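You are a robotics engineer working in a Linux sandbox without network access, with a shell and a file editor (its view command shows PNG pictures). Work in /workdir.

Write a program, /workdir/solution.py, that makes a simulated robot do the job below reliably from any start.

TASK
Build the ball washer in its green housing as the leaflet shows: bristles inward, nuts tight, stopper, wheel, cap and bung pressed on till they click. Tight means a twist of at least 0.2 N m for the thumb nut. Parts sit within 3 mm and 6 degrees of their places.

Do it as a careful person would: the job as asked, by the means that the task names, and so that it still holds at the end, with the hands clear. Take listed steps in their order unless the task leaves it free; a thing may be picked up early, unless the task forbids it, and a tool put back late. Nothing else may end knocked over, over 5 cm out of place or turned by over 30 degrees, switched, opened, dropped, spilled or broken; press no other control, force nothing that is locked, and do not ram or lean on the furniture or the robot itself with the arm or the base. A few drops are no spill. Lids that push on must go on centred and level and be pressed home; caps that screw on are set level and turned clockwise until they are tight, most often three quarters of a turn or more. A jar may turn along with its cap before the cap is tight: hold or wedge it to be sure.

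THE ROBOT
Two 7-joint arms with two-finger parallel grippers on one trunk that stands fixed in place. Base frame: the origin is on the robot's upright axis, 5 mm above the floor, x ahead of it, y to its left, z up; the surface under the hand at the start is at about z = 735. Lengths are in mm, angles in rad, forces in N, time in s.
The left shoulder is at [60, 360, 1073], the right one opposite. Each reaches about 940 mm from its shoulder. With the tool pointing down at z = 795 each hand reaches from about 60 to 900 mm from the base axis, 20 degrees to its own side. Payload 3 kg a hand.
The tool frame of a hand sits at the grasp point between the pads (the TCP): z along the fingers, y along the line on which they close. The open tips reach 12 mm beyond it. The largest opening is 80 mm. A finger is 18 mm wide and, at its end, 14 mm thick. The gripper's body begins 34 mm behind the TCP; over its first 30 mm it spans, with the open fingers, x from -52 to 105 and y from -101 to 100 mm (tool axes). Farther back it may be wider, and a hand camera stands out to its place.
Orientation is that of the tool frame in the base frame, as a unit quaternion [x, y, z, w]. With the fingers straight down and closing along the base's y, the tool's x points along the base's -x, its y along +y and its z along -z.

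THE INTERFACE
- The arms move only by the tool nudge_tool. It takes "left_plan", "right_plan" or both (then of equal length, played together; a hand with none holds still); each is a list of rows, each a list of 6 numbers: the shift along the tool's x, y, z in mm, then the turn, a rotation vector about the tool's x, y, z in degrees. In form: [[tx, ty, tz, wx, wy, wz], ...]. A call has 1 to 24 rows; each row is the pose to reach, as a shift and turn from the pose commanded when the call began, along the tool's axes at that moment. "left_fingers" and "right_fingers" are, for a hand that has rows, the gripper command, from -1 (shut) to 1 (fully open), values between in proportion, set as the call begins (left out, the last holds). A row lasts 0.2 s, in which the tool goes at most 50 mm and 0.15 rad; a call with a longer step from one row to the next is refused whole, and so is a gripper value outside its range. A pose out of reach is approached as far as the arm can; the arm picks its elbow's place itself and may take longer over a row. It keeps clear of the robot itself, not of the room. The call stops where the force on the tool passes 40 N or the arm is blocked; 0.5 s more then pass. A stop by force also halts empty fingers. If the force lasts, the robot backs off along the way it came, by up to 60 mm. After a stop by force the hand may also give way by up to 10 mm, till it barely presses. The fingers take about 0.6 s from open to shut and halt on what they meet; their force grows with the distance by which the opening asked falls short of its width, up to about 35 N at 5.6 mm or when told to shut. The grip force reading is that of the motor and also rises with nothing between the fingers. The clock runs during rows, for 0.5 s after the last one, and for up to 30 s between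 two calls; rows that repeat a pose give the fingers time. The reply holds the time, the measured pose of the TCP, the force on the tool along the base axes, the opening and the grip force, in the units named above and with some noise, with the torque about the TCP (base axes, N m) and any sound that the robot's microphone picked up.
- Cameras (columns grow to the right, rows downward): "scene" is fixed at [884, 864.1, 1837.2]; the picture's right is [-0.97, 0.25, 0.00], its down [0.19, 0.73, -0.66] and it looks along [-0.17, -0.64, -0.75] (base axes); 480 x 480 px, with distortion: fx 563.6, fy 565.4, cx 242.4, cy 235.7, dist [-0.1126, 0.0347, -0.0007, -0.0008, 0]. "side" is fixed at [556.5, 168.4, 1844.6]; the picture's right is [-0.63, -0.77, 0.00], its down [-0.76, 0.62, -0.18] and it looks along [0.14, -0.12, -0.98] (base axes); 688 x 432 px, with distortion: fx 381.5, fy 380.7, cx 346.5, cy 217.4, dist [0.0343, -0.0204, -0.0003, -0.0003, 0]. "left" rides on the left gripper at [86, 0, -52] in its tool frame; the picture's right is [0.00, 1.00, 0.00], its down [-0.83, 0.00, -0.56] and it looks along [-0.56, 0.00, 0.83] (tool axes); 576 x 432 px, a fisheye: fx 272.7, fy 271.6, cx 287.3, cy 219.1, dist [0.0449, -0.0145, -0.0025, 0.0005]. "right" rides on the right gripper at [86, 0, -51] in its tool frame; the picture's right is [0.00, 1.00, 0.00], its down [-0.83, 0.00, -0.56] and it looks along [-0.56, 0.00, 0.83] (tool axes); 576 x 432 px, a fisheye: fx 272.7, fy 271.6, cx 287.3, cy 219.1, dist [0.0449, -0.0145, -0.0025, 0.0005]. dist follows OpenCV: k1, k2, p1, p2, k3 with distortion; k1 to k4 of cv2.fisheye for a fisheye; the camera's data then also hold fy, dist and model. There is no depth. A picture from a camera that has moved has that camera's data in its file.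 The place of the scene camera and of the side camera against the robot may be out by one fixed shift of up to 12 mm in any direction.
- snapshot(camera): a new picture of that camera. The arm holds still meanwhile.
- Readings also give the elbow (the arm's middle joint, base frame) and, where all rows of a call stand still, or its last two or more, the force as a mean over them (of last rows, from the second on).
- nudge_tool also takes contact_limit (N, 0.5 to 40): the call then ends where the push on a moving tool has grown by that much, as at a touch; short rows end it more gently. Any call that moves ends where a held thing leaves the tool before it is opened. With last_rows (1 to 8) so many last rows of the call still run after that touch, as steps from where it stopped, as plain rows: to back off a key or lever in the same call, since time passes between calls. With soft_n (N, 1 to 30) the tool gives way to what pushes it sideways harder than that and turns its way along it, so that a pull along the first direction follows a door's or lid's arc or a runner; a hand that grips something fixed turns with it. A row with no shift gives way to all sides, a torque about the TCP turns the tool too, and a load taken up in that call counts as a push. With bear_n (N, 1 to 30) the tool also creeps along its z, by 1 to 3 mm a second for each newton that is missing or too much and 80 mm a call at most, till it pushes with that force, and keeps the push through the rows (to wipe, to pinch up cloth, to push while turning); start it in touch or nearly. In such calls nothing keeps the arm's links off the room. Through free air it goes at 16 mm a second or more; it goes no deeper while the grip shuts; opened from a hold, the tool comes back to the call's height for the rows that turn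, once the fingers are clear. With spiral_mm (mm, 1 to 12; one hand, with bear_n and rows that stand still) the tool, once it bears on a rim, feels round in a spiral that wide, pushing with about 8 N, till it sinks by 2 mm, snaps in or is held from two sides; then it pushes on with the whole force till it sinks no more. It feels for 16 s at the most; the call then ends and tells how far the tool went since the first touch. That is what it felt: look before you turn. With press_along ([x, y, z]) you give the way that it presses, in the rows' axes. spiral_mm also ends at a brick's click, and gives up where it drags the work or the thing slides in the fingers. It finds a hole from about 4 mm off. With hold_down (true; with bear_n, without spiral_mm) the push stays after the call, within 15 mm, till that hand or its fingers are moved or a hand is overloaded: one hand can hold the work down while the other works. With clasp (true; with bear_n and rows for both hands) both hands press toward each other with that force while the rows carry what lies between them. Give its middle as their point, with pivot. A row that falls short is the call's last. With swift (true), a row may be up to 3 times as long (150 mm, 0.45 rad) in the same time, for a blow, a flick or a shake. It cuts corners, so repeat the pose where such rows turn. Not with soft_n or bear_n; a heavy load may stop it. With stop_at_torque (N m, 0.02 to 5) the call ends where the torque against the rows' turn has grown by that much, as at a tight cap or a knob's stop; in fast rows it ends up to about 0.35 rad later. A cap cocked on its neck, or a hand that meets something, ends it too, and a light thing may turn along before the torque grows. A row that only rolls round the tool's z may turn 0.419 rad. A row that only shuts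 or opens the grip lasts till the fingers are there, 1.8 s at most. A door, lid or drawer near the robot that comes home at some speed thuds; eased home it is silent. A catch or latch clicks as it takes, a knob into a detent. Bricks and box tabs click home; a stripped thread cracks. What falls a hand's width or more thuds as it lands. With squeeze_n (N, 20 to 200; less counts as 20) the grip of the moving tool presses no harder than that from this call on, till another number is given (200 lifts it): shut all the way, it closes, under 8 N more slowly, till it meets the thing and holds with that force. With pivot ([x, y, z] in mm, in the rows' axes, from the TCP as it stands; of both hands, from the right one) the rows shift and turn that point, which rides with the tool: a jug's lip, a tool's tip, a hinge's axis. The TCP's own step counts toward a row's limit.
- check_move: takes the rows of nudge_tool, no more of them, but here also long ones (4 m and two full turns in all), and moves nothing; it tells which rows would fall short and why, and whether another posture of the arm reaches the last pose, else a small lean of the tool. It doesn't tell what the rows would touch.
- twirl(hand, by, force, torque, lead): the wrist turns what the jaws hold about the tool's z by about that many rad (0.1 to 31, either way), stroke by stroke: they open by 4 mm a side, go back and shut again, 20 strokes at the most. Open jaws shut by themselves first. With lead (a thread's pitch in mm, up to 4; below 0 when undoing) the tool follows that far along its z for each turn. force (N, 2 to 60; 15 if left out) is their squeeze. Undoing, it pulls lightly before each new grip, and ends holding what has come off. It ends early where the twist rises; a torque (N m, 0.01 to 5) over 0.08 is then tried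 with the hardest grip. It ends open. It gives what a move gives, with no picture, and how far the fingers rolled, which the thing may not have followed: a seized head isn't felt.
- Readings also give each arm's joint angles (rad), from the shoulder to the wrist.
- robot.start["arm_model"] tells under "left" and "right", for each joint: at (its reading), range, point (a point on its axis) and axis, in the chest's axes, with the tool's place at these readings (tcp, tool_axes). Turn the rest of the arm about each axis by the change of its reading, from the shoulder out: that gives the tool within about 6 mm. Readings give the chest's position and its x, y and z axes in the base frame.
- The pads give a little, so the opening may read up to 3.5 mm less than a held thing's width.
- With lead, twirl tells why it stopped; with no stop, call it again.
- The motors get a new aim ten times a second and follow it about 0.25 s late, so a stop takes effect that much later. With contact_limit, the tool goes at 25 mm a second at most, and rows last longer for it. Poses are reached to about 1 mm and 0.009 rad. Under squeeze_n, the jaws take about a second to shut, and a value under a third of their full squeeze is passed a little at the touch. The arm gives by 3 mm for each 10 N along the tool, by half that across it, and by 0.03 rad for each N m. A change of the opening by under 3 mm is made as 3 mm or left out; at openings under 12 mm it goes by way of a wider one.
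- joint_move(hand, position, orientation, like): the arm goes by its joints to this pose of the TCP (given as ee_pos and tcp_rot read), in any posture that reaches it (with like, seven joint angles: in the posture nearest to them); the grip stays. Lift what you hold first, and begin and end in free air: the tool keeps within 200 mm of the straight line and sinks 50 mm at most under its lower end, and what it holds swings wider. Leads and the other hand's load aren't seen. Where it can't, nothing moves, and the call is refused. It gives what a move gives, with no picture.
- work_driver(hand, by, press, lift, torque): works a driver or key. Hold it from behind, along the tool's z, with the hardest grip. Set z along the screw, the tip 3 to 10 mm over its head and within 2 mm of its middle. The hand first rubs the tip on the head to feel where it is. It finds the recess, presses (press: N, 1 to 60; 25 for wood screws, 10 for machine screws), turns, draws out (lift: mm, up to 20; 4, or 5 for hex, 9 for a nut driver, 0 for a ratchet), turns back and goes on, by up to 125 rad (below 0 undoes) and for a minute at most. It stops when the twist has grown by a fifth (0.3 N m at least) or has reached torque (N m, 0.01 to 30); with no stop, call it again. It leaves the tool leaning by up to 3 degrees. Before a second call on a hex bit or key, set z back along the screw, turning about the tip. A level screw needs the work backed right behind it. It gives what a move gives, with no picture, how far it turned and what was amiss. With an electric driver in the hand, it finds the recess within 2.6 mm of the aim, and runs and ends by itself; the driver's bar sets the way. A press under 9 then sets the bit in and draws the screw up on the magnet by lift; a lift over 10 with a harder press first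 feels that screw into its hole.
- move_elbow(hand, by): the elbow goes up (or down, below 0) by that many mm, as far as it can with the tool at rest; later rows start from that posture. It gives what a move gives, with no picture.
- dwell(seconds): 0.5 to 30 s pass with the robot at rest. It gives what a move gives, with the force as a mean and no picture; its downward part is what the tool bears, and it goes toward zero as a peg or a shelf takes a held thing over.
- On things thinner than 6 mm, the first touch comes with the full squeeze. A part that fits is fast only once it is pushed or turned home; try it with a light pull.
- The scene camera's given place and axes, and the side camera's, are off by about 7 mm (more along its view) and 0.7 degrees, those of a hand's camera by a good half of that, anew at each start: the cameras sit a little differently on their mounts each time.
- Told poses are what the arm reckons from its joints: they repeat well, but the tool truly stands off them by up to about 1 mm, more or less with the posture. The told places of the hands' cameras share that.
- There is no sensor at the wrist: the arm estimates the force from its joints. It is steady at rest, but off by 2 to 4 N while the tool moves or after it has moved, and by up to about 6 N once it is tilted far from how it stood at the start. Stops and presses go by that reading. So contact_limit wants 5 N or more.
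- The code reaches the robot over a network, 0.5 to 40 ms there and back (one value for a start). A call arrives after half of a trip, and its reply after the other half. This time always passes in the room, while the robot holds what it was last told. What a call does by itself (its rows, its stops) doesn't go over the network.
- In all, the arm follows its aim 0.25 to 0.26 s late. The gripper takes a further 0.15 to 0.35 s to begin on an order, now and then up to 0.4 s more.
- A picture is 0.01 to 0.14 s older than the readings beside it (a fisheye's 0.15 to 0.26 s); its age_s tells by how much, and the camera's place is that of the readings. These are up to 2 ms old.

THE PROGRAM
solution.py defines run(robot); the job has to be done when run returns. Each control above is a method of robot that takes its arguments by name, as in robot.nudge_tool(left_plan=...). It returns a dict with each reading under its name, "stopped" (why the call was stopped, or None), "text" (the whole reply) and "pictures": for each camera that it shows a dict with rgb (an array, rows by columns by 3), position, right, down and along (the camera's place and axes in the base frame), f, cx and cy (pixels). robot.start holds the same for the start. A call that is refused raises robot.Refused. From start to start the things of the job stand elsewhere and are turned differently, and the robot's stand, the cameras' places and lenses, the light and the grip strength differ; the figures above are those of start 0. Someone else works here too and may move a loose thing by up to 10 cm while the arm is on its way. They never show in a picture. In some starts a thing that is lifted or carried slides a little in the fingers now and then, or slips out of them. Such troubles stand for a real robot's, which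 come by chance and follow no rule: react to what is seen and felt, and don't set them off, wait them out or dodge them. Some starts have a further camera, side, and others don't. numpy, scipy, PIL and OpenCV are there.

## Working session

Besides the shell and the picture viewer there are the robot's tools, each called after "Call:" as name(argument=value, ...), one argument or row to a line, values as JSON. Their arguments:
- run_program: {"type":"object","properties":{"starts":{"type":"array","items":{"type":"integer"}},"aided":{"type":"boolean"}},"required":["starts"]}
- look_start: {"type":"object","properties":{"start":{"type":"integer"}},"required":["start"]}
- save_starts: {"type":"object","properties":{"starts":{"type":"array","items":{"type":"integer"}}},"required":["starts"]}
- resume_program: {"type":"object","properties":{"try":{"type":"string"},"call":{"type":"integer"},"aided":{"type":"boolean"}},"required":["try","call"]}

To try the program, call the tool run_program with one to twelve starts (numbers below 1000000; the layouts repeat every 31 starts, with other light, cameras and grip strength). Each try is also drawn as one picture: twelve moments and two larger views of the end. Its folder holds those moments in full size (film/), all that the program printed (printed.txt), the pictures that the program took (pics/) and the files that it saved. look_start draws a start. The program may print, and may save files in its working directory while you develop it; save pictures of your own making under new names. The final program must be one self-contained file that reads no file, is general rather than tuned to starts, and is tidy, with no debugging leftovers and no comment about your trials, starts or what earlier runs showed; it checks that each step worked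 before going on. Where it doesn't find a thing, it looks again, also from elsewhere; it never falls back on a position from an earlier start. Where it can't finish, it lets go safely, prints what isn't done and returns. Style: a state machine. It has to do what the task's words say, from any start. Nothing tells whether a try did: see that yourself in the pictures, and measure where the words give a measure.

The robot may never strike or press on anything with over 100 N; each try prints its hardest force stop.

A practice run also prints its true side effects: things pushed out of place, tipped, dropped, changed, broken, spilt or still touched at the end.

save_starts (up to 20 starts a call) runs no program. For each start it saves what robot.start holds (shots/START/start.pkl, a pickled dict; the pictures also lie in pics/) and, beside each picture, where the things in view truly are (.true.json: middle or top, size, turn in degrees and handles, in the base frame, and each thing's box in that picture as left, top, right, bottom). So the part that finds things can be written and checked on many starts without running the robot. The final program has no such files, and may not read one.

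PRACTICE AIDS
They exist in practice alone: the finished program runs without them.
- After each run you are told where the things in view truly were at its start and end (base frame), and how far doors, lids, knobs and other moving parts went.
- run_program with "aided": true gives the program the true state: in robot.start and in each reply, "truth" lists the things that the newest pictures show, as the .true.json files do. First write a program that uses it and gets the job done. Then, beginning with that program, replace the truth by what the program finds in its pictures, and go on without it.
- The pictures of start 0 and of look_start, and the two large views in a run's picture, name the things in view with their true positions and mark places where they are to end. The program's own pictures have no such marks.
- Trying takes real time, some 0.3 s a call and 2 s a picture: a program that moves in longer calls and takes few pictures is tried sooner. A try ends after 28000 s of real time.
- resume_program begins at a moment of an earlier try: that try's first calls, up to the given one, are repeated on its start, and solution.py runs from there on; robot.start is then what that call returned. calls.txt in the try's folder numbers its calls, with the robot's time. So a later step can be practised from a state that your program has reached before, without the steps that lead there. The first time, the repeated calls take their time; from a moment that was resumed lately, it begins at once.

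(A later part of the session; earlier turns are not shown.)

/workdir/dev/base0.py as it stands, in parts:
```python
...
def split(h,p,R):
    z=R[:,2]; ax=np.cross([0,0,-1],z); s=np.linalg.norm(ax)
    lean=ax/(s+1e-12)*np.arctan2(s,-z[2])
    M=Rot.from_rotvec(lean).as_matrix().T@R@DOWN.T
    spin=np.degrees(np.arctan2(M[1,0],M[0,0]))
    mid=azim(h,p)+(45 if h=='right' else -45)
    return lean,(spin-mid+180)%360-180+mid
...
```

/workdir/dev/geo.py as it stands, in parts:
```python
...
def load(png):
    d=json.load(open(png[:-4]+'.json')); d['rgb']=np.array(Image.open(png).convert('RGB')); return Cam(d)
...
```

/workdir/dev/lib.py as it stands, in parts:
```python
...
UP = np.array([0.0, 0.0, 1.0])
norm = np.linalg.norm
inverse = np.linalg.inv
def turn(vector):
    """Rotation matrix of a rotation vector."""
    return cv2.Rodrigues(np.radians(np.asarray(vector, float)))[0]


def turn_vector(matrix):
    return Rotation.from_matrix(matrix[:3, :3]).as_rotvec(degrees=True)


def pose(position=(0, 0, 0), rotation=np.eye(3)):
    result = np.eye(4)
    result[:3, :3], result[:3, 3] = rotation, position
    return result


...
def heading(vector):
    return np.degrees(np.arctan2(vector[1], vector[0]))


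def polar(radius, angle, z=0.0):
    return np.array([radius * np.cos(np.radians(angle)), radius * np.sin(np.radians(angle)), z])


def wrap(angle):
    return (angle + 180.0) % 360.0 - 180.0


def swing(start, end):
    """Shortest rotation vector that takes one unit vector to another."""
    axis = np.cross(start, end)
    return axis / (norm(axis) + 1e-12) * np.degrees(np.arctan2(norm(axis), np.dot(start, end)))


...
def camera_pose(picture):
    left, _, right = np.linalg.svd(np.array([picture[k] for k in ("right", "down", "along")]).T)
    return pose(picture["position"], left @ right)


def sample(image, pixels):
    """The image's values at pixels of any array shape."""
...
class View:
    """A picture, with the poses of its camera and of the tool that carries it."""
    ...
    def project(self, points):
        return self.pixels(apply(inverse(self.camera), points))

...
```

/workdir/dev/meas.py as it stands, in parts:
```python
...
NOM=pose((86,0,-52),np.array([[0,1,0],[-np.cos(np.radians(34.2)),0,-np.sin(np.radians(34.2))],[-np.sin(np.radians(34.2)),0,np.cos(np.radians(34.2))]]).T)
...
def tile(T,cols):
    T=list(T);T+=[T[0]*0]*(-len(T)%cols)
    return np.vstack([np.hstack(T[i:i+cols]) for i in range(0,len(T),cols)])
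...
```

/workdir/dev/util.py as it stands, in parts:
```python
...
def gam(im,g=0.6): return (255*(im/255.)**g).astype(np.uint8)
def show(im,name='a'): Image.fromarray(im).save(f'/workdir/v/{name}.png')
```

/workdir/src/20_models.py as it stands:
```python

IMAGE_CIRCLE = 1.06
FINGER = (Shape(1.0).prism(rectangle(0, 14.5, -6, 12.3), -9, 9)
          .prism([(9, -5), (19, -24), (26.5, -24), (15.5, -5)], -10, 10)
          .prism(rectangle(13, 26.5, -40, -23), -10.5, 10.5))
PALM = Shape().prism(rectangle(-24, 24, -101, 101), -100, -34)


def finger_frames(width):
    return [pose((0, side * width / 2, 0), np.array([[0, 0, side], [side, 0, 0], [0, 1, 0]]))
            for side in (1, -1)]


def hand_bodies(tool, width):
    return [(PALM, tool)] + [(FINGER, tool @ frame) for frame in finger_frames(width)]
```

View /workdir/v/a.png

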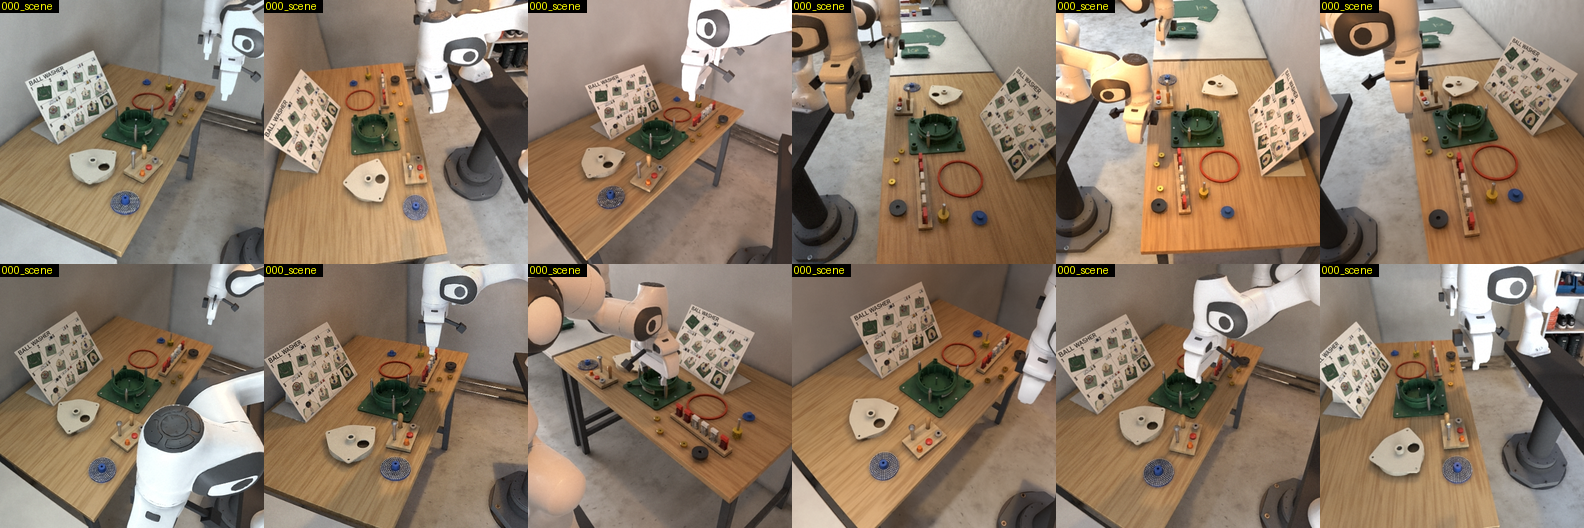

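```bash
cd /workdir && cat > src/40_arm.py <<'E'

# ----------------------------------------------------------------------------------------------
# The arms
# ----------------------------------------------------------------------------------------------

SHOULDER = np.array([60.0, -360.0, 1073.0])     # the right one
UPPER_ARM, FOREARM, FOREARM_CRANK = 326.6, 392.8, 12.1
WRIST_OFFSET, HAND_LENGTH = 88.0, 207.0
FINGERS_DOWN = np.diag([1.0, -1.0, -1.0])
MOST_ROWS = 24


class Trouble(Exception):
    """A step has not worked."""


def attitude(facing, lean):
    """Tool axes with the camera's side toward a heading and the fingers leaning that way."""
    return turn(UP * facing) @ turn((0, -lean, 0)) @ FINGERS_DOWN


@dataclass
class Posture:
    """How an arm with its elbow up stands at a pose of the tool."""
    wrist: np.ndarray
    forearm: np.ndarray
    stretch: float
    bend: float
    twist: float
    roll: float


class Arm:
    def __init__(self, robot, name):
        self.robot, self.name = robot, name
        self.sense = 1 if name == "right" else -1
        self.shoulder = SHOULDER * (1, self.sense, 1)
        self.read(robot.start)
        self.told_mount = inverse(self.tool) @ camera_pose(robot.start["pictures"][name])
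        self.told_mount[:3, :3] = CAMERA_AXES
        self.mount = self.told_mount

    def read(self, reply):
        own = {key.partition("_")[2]: value for key, value in reply.items()
               if key.startswith(self.name + "_")}
        self.tool = pose(own["ee_pos"], Rotation.from_quat(own["tcp_rot"]).as_matrix())
        self.width = own["width"]
        self.force = np.array(own.get("mean force", own["contact_force"]))
        self.moment = np.array(own["moment"])
        self.elbow = np.array(own["elbow"])
        self.stopped = reply["stopped"]
        self.text = reply["text"]

    def look(self):
        picture = self.robot.snapshot(camera=self.name)["pictures"][self.name]
        return View(picture, camera_pose(picture) @ inverse(self.told_mount), self.mount, self.width)

    def bearing(self, point):
        return heading(point - self.shoulder)

    def posture(self, tool):
        across, along = tool[:3, 0], tool[:3, 2]
        forearm = flange = tool[:3, 3] - HAND_LENGTH * along - self.shoulder
        for _ in range(5):
            out = forearm - along * (forearm @ along)
            out /= norm(out) + 1e-9
            wrist = flange - WRIST_OFFSET * out
            stretch = norm(wrist)
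            dip = np.arccos(min(1, (FOREARM ** 2 + stretch ** 2 - UPPER_ARM ** 2)
                                / (2 * FOREARM * stretch)))
            pitch = np.arcsin(wrist[2] / stretch) - dip - np.radians(FOREARM_CRANK)
            forearm = polar(np.cos(pitch), heading(wrist), np.sin(pitch))
        roll = np.degrees(np.arctan2(tool[:3, 1] @ out, -across @ out))
        aside = polar(1, heading(wrist) + 90)
        twist = np.degrees(np.arctan2(along @ aside, along @ np.cross(aside, forearm)))
        return Posture(self.shoulder + wrist, forearm, stretch,
                       np.degrees(np.arccos(forearm @ along)), twist, wrap(self.sense * roll + 45))

    def lean_and_facing(self, tool):
        """The lean as a rotation vector, and the facing within the wrist's range."""
        lean = swing(-UP, tool[:3, 2])
        middle = self.bearing(tool[:3, 3]) - 135 * self.sense
        return np.append(lean, middle + wrap(heading(turn(-lean) @ tool[:3, 0]) - middle))

    def way(self, start, end, stride=42.0):
        """The poses, one a row, from one pose to another."""
        first, last = self.lean_and_facing(start), self.lean_and_facing(end)
        shift, change = end[:3, 3] - start[:3, 3], last - first
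        count = int(max(norm(shift) / stride, norm(change) / 7.5)) + 1
        poses = []
        for share in np.arange(1, count + 1) / count:
            *lean, facing = first + change * share
            poses.append(pose(start[:3, 3] + shift * share, turn(lean) @ attitude(facing, 0)))
        return poses

    def follow(self, poses, opening=None, **options):
        """Runs through the poses, one a row; tells whether it came to the end."""
        if opening is not None:
            options[self.name + "_fingers"] = float(np.clip(opening / 40 - 1, -1, 1))
        start = self.tool
        for first in range(0, len(poses), MOST_ROWS):
            steps = [inverse(start) @ target for target in poses[first:first + MOST_ROWS]]
            rows = [np.append(step[:3, 3], turn_vector(step)).tolist() for step in steps]
            self.read(self.robot.nudge_tool(**{self.name + "_plan": rows}, **options))
            if self.stopped:
                return False
            start = start @ steps[-1]
        return True

    def move(self, *targets, stride=42.0, rest=1, **options):
        poses = [self.tool]
        for target in targets:
            poses += self.way(poses[-1], target, stride)
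        return self.follow(poses[1:] + poses[-1:] * rest, **options)

E
cat >> src/20_models.py <<'E'
CAMERA_AXES = turn((0, -34.2, 0)) @ turn((0, 0, 90))
E
cat > dev/recorder.py <<'E'


# ---- development recorder (not part of the final program) ----
import pickle as _pickle, traceback as _tb, time as _time
class _Rec:
    def __init__(s, r):
        s._r = r; s.start = r.start; s.Refused = r.Refused; s.log = [("start", {}, s._strip(r.start))]
    def _strip(s, rep):
        rep = dict(rep)
        rep["pictures"] = {k: {a: b for a, b in p.items() if a != "rgb"} for k, p in (rep.get("pictures") or {}).items()}
        return rep
    def __getattr__(s, name):
        def call(**kw):
            try: rep = getattr(s._r, name)(**kw)
            except s.Refused as e:
                s.log.append((name, kw, {"refused": str(e)})); raise
            s.log.append((name, kw, s._strip(rep))); return rep
        return call
_run = run
def note(*a):
    print(f"[{len(_rec.log)-1}]", *[np.round(x, 2).tolist() if isinstance(x, (np.ndarray, float, np.floating)) else x for x in a])
def run(robot):
    global _rec
    _rec = _Rec(robot); t = _time.process_time()
    try: _run(_rec)
    except Exception: print(_tb.format_exc())
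    finally:
        _pickle.dump(_rec.log, open("rec.pkl", "wb"))
        print("cpu", round(_time.process_time() - t), "calls", len(_rec.log))
E
cat > build.sh <<'E'
#!/bin/bash
# build.sh [experiment.py] : library for offline work, and solution.py with the recorder
cd /workdir
cat src/*.py > dev/lib.py
cat src/*.py $@ dev/recorder.py > solution.py
E
mkdir -p exp; cat > exp/survey.py <<'E'
def run(robot):
    arms={n:Arm(robot,n) for n in("left","right")}
    def park(a): a.move(pose((430,-470*a.sense,1040),attitude(180,0)))
    def aim(a,target,dist,facing,lean):
        R=attitude(facing,lean); cam=pose((0,0,0),R)@a.mount
        return pose(np.asarray(target,float)-cam[:3,2]*dist-cam[:3,3],R)
    def go(a,t):
        a.move(t,rest=2); return a.look()
    park(arms['left'])
    a=arms['right']
    v=go(a,aim(a,(740,0,735),380,185,-5))
    x,y=np.meshgrid(np.arange(520,1000,4.),np.arange(-400,400,4.))
    c=sample(v.rgb,v.project(np.dstack([x,y,0*x+750])))
    m=((c[...,1]>c[...,0]*1.05)&(c[...,1]>c[...,2]*1.05)).astype(np.uint8)
    n,lab,st,cen=cv2.connectedComponentsWithStats(cv2.morphologyEx(m,cv2.MORPH_CLOSE,np.ones((5,5))))
    k=1+np.argmax(st[1:,4]); H=np.array([520+4*cen[k,0],-400+4*cen[k,1],750])
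    for n in("right","left"):
        a=arms[n];s=a.sense;az=a.bearing(H)
        go(a,aim(a,H+(-90,-290*s,0),290,180,0))
        go(a,aim(a,H,250,az+180,0))
        go(a,aim(a,H-polar(max(0,norm((H-a.shoulder)[:2])-780),az),250,az-90*s,10))
        go(a,aim(a,H,260,az-5*s,25))
        a.move(a.tool,opening=30,rest=6);a.look()
        a.move(a.tool,opening=0,rest=6);a.look()
        a.move(a.tool,opening=80,rest=6)
        for d in ((-110,-190),(50,-250),(20,-400),(-120,-380)):
            t=H+(d[0],d[1]*s,0); r=norm((t-a.shoulder)[:2])
            go(a,aim(a,t,270,a.bearing(t)-5*s,np.interp(r,(500,750),(10,28))))
        park(a)
E
./build.sh exp/survey.py && python -c "import solution"
```

```text
(no output)
```

Call:
run_program(
  starts=[0,30],
  aided=true,
)

```text
start 0: the program ran to its end; ended at 70 s after 48 calls; force stops 0; side effects: none; picture: runs/007_start0/film.png
truly, at the start (base frame, mm): floor brush middle [687.0, 342.0, 749.0], turned -103.0 degrees; stiff brush middle [672.0, -232.0, 772.0], turned -98.0 degrees; soft brush middle [659.0, -325.0, 772.0], turned -98.0 degrees; stiff brush middle [665.0, -278.0, 772.0], turned -98.0 degrees; soft brush middle [652.0, -372.0, 772.0], turned -98.0 degrees; stiff brush middle [639.0, -465.0, 772.0], turned -98.0 degrees; soft brush middle [646.0, -418.0, 772.0], turned -98.0 degrees; rotor brush middle [762.0, -459.0, 779.0], turned -105.0 degrees; seal ring middle [822.0, -322.0, 739.0], turned -95.0 degrees; washer cover middle [875.0, 222.0, 756.0], turned -112.0 degrees; bearing bush middle [631.0, 119.0, 754.0], turned -78.0 degrees; towel post middle [663.0, 209.0, 790.0], turned -78.0 degrees; groove brush middle [678.0, 136.0, 779.0], turned -78.0 degrees;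 thumb nut middle [592.0, -159.0, 742.0], turned -77.0 degrees; thumb nut middle [559.0, -215.0, 742.0], turned -80.0 degrees; thumb nut middle [579.0, -367.0, 742.0], turned -128.0 degrees
truly, at the end (base frame, mm): floor brush middle [687.0, 342.0, 749.0], turned -103.0 degrees; stiff brush middle [672.0, -232.0, 772.0], turned -98.0 degrees; soft brush middle [659.0, -325.0, 772.0], turned -98.0 degrees; stiff brush middle [665.0, -278.0, 772.0], turned -98.0 degrees; soft brush middle [652.0, -372.0, 772.0], turned -98.0 degrees; stiff brush middle [639.0, -465.0, 772.0], turned -98.0 degrees; soft brush middle [646.0, -418.0, 772.0], turned -98.0 degrees; rotor brush middle [762.0, -459.0, 779.0], turned -105.0 degrees; seal ring middle [822.0, -322.0, 739.0], turned -95.0 degrees; washer cover middle [875.0, 222.0, 756.0], turned -112.0 degrees; bearing bush middle [631.0, 119.0, 754.0], turned -78.0 degrees; towel post middle [663.0, 209.0, 790.0], turned -78.0 degrees; groove brush middle [678.0, 136.0, 779.0], turned -78.0 degrees; thumb nut middle [592.0, -159.0, 742.0], turned -77.0 degrees; thumb nut middle [559.0, -215.0, 742.0], turned -80.0 degrees; thumb nut middle [579.0, -367.0, 742.0], turned -128.0 degrees
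cpu 1 calls 49

start 30: the program ran to its end; ended at 69 s after 48 calls; force stops 0; side effects: none; picture: runs/007_start30/film.png
truly, at the start (base frame, mm): floor brush middle [703.0, 383.0, 751.0], turned -102.0 degrees; stiff brush middle [676.0, -213.0, 774.0], turned -92.0 degrees; soft brush middle [673.0, -307.0, 774.0], turned -92.0 degrees; stiff brush middle [674.0, -260.0, 774.0], turned -92.0 degrees; soft brush middle [671.0, -353.0, 774.0], turned -92.0 degrees; stiff brush middle [667.0, -447.0, 774.0], turned -92.0 degrees; soft brush middle [669.0, -400.0, 774.0], turned -92.0 degrees; rotor brush middle [773.0, -424.0, 781.0], turned -85.0 degrees; seal ring middle [817.0, -273.0, 741.0], turned -97.0 degrees; washer cover middle [907.0, 281.0, 758.0], turned -84.0 degrees; bearing bush middle [651.0, 180.0, 756.0], turned -95.0 degrees; towel post middle [708.0, 258.0, 792.0], turned -95.0 degrees; groove brush middle [702.0, 183.0, 781.0], turned -95.0 degrees; thumb nut middle [628.0, -92.0, 744.0], turned -96.0 degrees; thumb nut middle [594.0, -223.0, 744.0], turned -78.0 degrees; thumb nut middle [576.0, -275.0, 744.0], turned -134.0 degrees
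truly, at the end (base frame, mm): floor brush middle [703.0, 383.0, 751.0], turned -102.0 degrees; stiff brush middle [676.0, -213.0, 774.0], turned -92.0 degrees; soft brush middle [673.0, -307.0, 774.0], turned -92.0 degrees; stiff brush middle [674.0, -260.0, 774.0], turned -92.0 degrees; soft brush middle [671.0, -353.0, 774.0], turned -92.0 degrees; stiff brush middle [667.0, -447.0, 774.0], turned -92.0 degrees; soft brush middle [669.0, -400.0, 774.0], turned -92.0 degrees; rotor brush middle [773.0, -424.0, 781.0], turned -85.0 degrees; seal ring middle [817.0, -273.0, 741.0], turned -97.0 degrees; washer cover middle [907.0, 281.0, 758.0], turned -84.0 degrees; bearing bush middle [651.0, 180.0, 756.0], turned -95.0 degrees; towel post middle [708.0, 258.0, 792.0], turned -95.0 degrees; groove brush middle [702.0, 183.0, 781.0], turned -95.0 degrees; thumb nut middle [628.0, -92.0, 744.0], turned -96.0 degrees; thumb nut middle [594.0, -223.0, 744.0], turned -78.0 degrees; thumb nut middle [576.0, -275.0, 744.0], turned -134.0 degrees
cpu 1 calls 49
```

```bash
cd /workdir/dev && cat > rec.py <<'E'
from meas import *
import glob,os
from PIL import Image
def rundir(r):
    return r if os.path.isdir(r) else sorted(glob.glob(f'/workdir/runs/*{r}'))[-1]
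def load_rec(run):
    run=rundir(run)
    L=pickle.load(open(run+'/rec.pkl','rb'))
    F=sorted((f for f in glob.glob(run+'/pics/*.png')),key=lambda f:int(os.path.basename(f).split('_')[0]))
    n=sum(len(l[2].get('pictures',{})) for l in L[1:])
    rest=F[len(F)-n:] if n<=len([f for f in F if '/000_' not in f]) else [f for f in F if '/000_' not in f]
    for k,p in L[0][2]['pictures'].items(): p['file']=f'{run}/pics/000_{k}.png'
    for l in L[1:]:
        for k,p in l[2].get('pictures',{}).items():
            if rest: p['file']=rest.pop(0); assert p['file'].endswith(k+'.png')
    return L
def with_rgb(rep):
    rep=dict(rep);rep['pictures']={k:dict(p,rgb=np.asarray(Image.open(p['file']).convert('RGB'))) for k,p in rep.get('pictures',{}).items()};return rep
class End(BaseException): pass
class Replay:
    class Refused(Exception): pass
    def __init__(s,run,stop=10**9): s.log=load_rec(run);s.i=0;s.start=with_rgb(s.log[0][2]);s.stop=stop
    def __getattr__(s,name):
        def call(**kw):
            if s.i+1>=min(len(s.log),s.stop+1): raise End('end')
            s.i+=1;n,k,rep=s.log[s.i]
            if n!=name: raise End(f'diverged at {s.i}: {name} vs {n}')
            if 'refused' in rep: raise s.Refused(rep['refused'])
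            return with_rgb(rep)
        return call
def rec_views(run,only=None):
    R=Replay(run);arms={n:Arm(R,n) for n in('left','right')};V=[]
    for i,(n,kw,rep) in enumerate(R.log):
        if n=='snapshot' and kw['camera'] in arms:
            if only is not None and i not in only: continue
            R.i=i-1;a=arms[kw['camera']];v=a.look();v.hand=a.name;v.call=i;v.raw=with_rgb(rep)['pictures'][a.name]['rgb'];V.append(v)
        else:
            for a in arms.values():
                if a.name+'_ee_pos' in rep: a.read(rep)
    return V
E
cat > pv.py <<'E'
# pv.py run scale cols call... : pictures of a run by call number (turned upright), -c crop
import sys
from rec import *
a=sys.argv[1:];crop=None
if a[0]=='-c': crop=list(map(int,a[1].split(',')));a=a[2:]
L=load_rec(a[0]);sc=float(a[1]);T=[]
idx=[]
for t in a[3:]:
    if '-' in t: x,y=map(int,t.split('-'));idx+=[i for i in range(x,min(y+1,len(L))) if L[i][0]=='snapshot']
    else: idx.append(max(i for i in range(int(t)+1) if L[i][0]=='snapshot'))
for i in idx:
    im=np.asarray(Image.open(list(L[i][2]['pictures'].values())[0]['file']).convert('RGB'))[::-1,::-1]
    if crop: im=im[crop[1]:crop[3],crop[0]:crop[2]]
    im=gam(cv2.resize(im,None,fx=sc,fy=sc,interpolation=cv2.INTER_AREA if sc<1 else cv2.INTER_CUBIC),0.8)
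    cv2.putText(im,str(i),(2,14),0,0.5,(0,255,255),1);T.append(im)
show(tile(T,min(int(a[2]),len(T))))
E
cat > t1.py <<'E'
from rec import *
R=Replay('007_start30');arms={n:Arm(R,n) for n in('left','right')}
print(NOM[:3,:3].round(3),CAMERA_AXES.round(3))
cmd={n:a.tool for n,a in arms.items()}
for i,(n,kw,rep) in enumerate(R.log):
    if n=='nudge_tool':
        h='left' if 'left_plan' in kw else 'right';a=arms[h];r=np.array(kw[h+'_plan'][-1])
        cmd[h]=cmd[h]@pose(r[:3],turn(r[3:]));a.read(rep);p=a.posture(a.tool)
        print(i,h,a.tool[:3,3].round(),(a.tool[:3,3]-cmd[h][:3,3]).round(1),turn_vector(a.tool@inverse(cmd[h])).round(2),np.degrees(rep[h+'_joint angles']).round().astype(int).tolist(),np.round([p.stretch,p.twist,p.bend,p.roll-45]),a.width)
print(rep['text'])
E
python t1.py; python pv.py 007_start30 0.5 5 1-48
```

```text
[[ 0.    -0.827 -0.562]
 [ 1.     0.     0.   ]
 [ 0.    -0.562  0.827]] [[ 0.    -0.827 -0.562]
 [ 1.     0.     0.   ]
 [ 0.    -0.562  0.827]]
1 left [ 430.  470. 1040.] [0.3 0.5 0.3] [-0.11 -0.11  0.11] [-5, -27, -11, 150, -6, 56, -12] [345.  -0.  56. -17.] 80.0
2 right [591. -13. 985.] [0.3 0.6 0. ] [ 0.23 -0.04  0.17] [21, 18, 13, 109, -8, 49, 34] [542.  -3.  49.  30.] 80.0
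4 right [ 638. -312.  939.] [0.6 0.3 0.3] [ 0.01  0.08 -0.06] [2, 15, 3, 120, -1, 45, 6] [498.  -0.  46.   5.] 80.0
6 right [756. -43. 905.] [0.1 0.6 0.8] [-0.06 -0.17 -0.05] [18, 51, 10, 66, -9, 63, 4] [677.  -0.  63.   0.] 80.0
8 right [782. -61. 912.] [0.2 0.3 0.7] [ 0.22 -0.17  0.08] [15, 56, 18, 57, -27, 70, -80] [694. -11.  68. -86.] 80.0
10 right [792. -25. 923.] [-0.   0.1  1. ] [0.   0.07 0.02] [1, 51, 32, 79, -43, 36, -151] [ 639.   -5.   29. -171.] 80.0
12 right [792. -25. 923.] [0.1 0.2 0.7] [ 0.02 -0.04  0.02] [1, 51, 32, 79, -43, 35, -151] [ 639.   -5.   29. -171.] 30.4
14 right [792. -25. 923.] [0.1 0.2 0.8] [ 0.02 -0.04  0.02] [1, 51, 32, 79, -43, 35, -151] [ 639.   -5.   29. -171.] 0.0
16 right [792. -25. 923.] [0.1 0.2 0.8] [ 0.02 -0.04  0.02] [1, 51, 32, 79, -43, 35, -151] [ 639.   -5.   29. -171.] 80.0
17 right [ 695. -210.  933.] [-0.3 -0.   0.7] [ 0.14 -0.15 -0.03] [-22, 25, 35, 118, -37, 23, -149] [ 497.   -5.   18. -170.] 80.0
19 right [ 834. -270.  931.] [0.2 0.5 0.4] [ 0.12 -0.17  0.08] [-16, 43, 27, 90, -41, 27, -149] [ 605.   -7.   21. -169.] 80.0
21 right [ 804. -417.  932.] [0.4 0.2 0.2] [ 0.15 -0.05  0.03] [-27, 37, 24, 100, -39, 22, -148] [ 572.   -8.   17. -168.] 80.0
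23 right [ 691. -401.  932.] [ 0.2 -0.3 -0.5] [-0.14 -0.06  0.09] [-36, 22, 32, 122, -32, 23, -152] [ 483.   -5.   20. -170.] 80.0
25 right [ 430. -470. 1041.] [-0.3 -0.2  0. ] [ 0.09  0.05 -0.26] [-51, -31, 33, 150, 19, 59, -32] [346.   0.  56. -16.] 80.0
26 left [638. 268. 936.] [ 0.2 -0.1  0.2] [-0.11 -0.11  0.23] [8, 16, 1, 119, -1, 45, 9] [502.   0.  45.   9.] 80.0
28 left [756.   4. 904.] [ 0.1 -0.1  0.1] [ 0.05  0.08 -0.03] [23, 56, 8, 56, -8, 68, 3] [695.   0.  68.  -0.] 80.0
30 left [767.  30. 912.] [ 0.1 -0.2  0.2] [ 0.08  0.14 -0.01] [18, 56, 17, 57, -25, 70, -80] [694.  11.  68. -86.] 80.0
32 left [792. -15. 923.] [-0.4 -0.1  0.1] [ 0.14  0.06 -0.15] [6, 54, 30, 73, -41, 37, -154] [ 656.    4.   31. -172.] 80.0
34 left [792. -15. 923.] [-0.4 -0.1  0.2] [ 0.14  0.06 -0.15] [6, 54, 30, 73, -41, 37, -154] [ 656.    4.   31. -172.] 29.6
36 left [792. -15. 923.] [-0.4 -0.1  0.2] [ 0.14  0.06 -0.15] [6, 54, 30, 73, -41, 37, -154] [ 656.    4.   31. -172.] 0.0
38 left [792. -15. 923.] [-0.5 -0.2  0.2] [ 0.14  0.06 -0.15] [6, 54, 30, 73, -41, 37, -154] [ 656.    4.   31. -172.] 80.0
39 left [694. 170. 933.] [0.  0.2 0.6] [-0.06 -0.18 -0.31] [-16, 26, 33, 116, -37, 23, -149] [ 503.    5.   18. -171.] 80.0
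41 left [833. 232. 931.] [-0.   0.2  0.2] [ 0.08 -0.09 -0.32] [-12, 43, 26, 89, -39, 27, -150] [ 610.    7.   21. -169.] 80.0
43 left [803. 377. 931.] [ 0.3 -0.  -0.1] [-0.15 -0.29 -0.1 ] [-23, 36, 23, 100, -38, 21, -148] [ 569.    8.   16. -168.] 80.0
45 left [692. 360. 934.] [-0.1  0.4  0.3] [-0.06  0.1  -0.15] [-33, 22, 32, 122, -30, 24, -154] [ 483.    5.   21. -171.] 80.0
47 left [ 430.  469. 1039.] [ 0.2  0.  -0.4] [-0.06  0.1  -0.04] [-48, -31, 30, 150, 18, 58, -31] [344.   0.  56. -16.] 80.0
48 left [ 430.  469. 1039.] [ 0.2  0.  -0.3] [-0.06  0.1  -0.04] [-48, -30, 30, 150, 18, 58, -31] [344.   0.  56. -16.] 80.0
clock: 68.8
left_ee_pos: [429.9, 468.8, 1039.1]
left_tcp_rot: [-0.001, 1.0, 0.0, 0.0]
left_contact_force: [1.1, -0.2, -1.0]
left_mean force: [1.17, -0.12, -1.19]
left_moment: [0.02, -0.05, -0.01]
left_width: 80.0
left_grasp_force: 0.0
left_joint angles: [-0.84, -0.532, 0.532, 2.616, 0.309, 1.016, -0.534]
left_elbow: [24.9, 258.0, 1380.9]
right_ee_pos: [430.0, -469.4, 1040.2]
right_tcp_rot: [0.002, 1.0, 0.002, -0.001]
right_contact_force: [1.0, -0.9, -0.4]
right_mean force: [1.02, -0.91, -0.42]
right_moment: [0.24, 0.01, -0.12]
right_width: 80.0
right_grasp_force: 0.1
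right_joint angles: [-0.883, -0.545, 0.571, 2.611, 0.335, 1.031, -0.555]
right_elbow: [28.1, -250.9, 1378.9]
left joints allow a turn about the tool's z of: [4.189, -3.142]
chest position: [-0.1, -0.1, 1073.1]
chest axes: [[1.0, 0.0, 0.0], [0.0, 1.0, 0.0], [0.0, 0.0, 1.0]]
```

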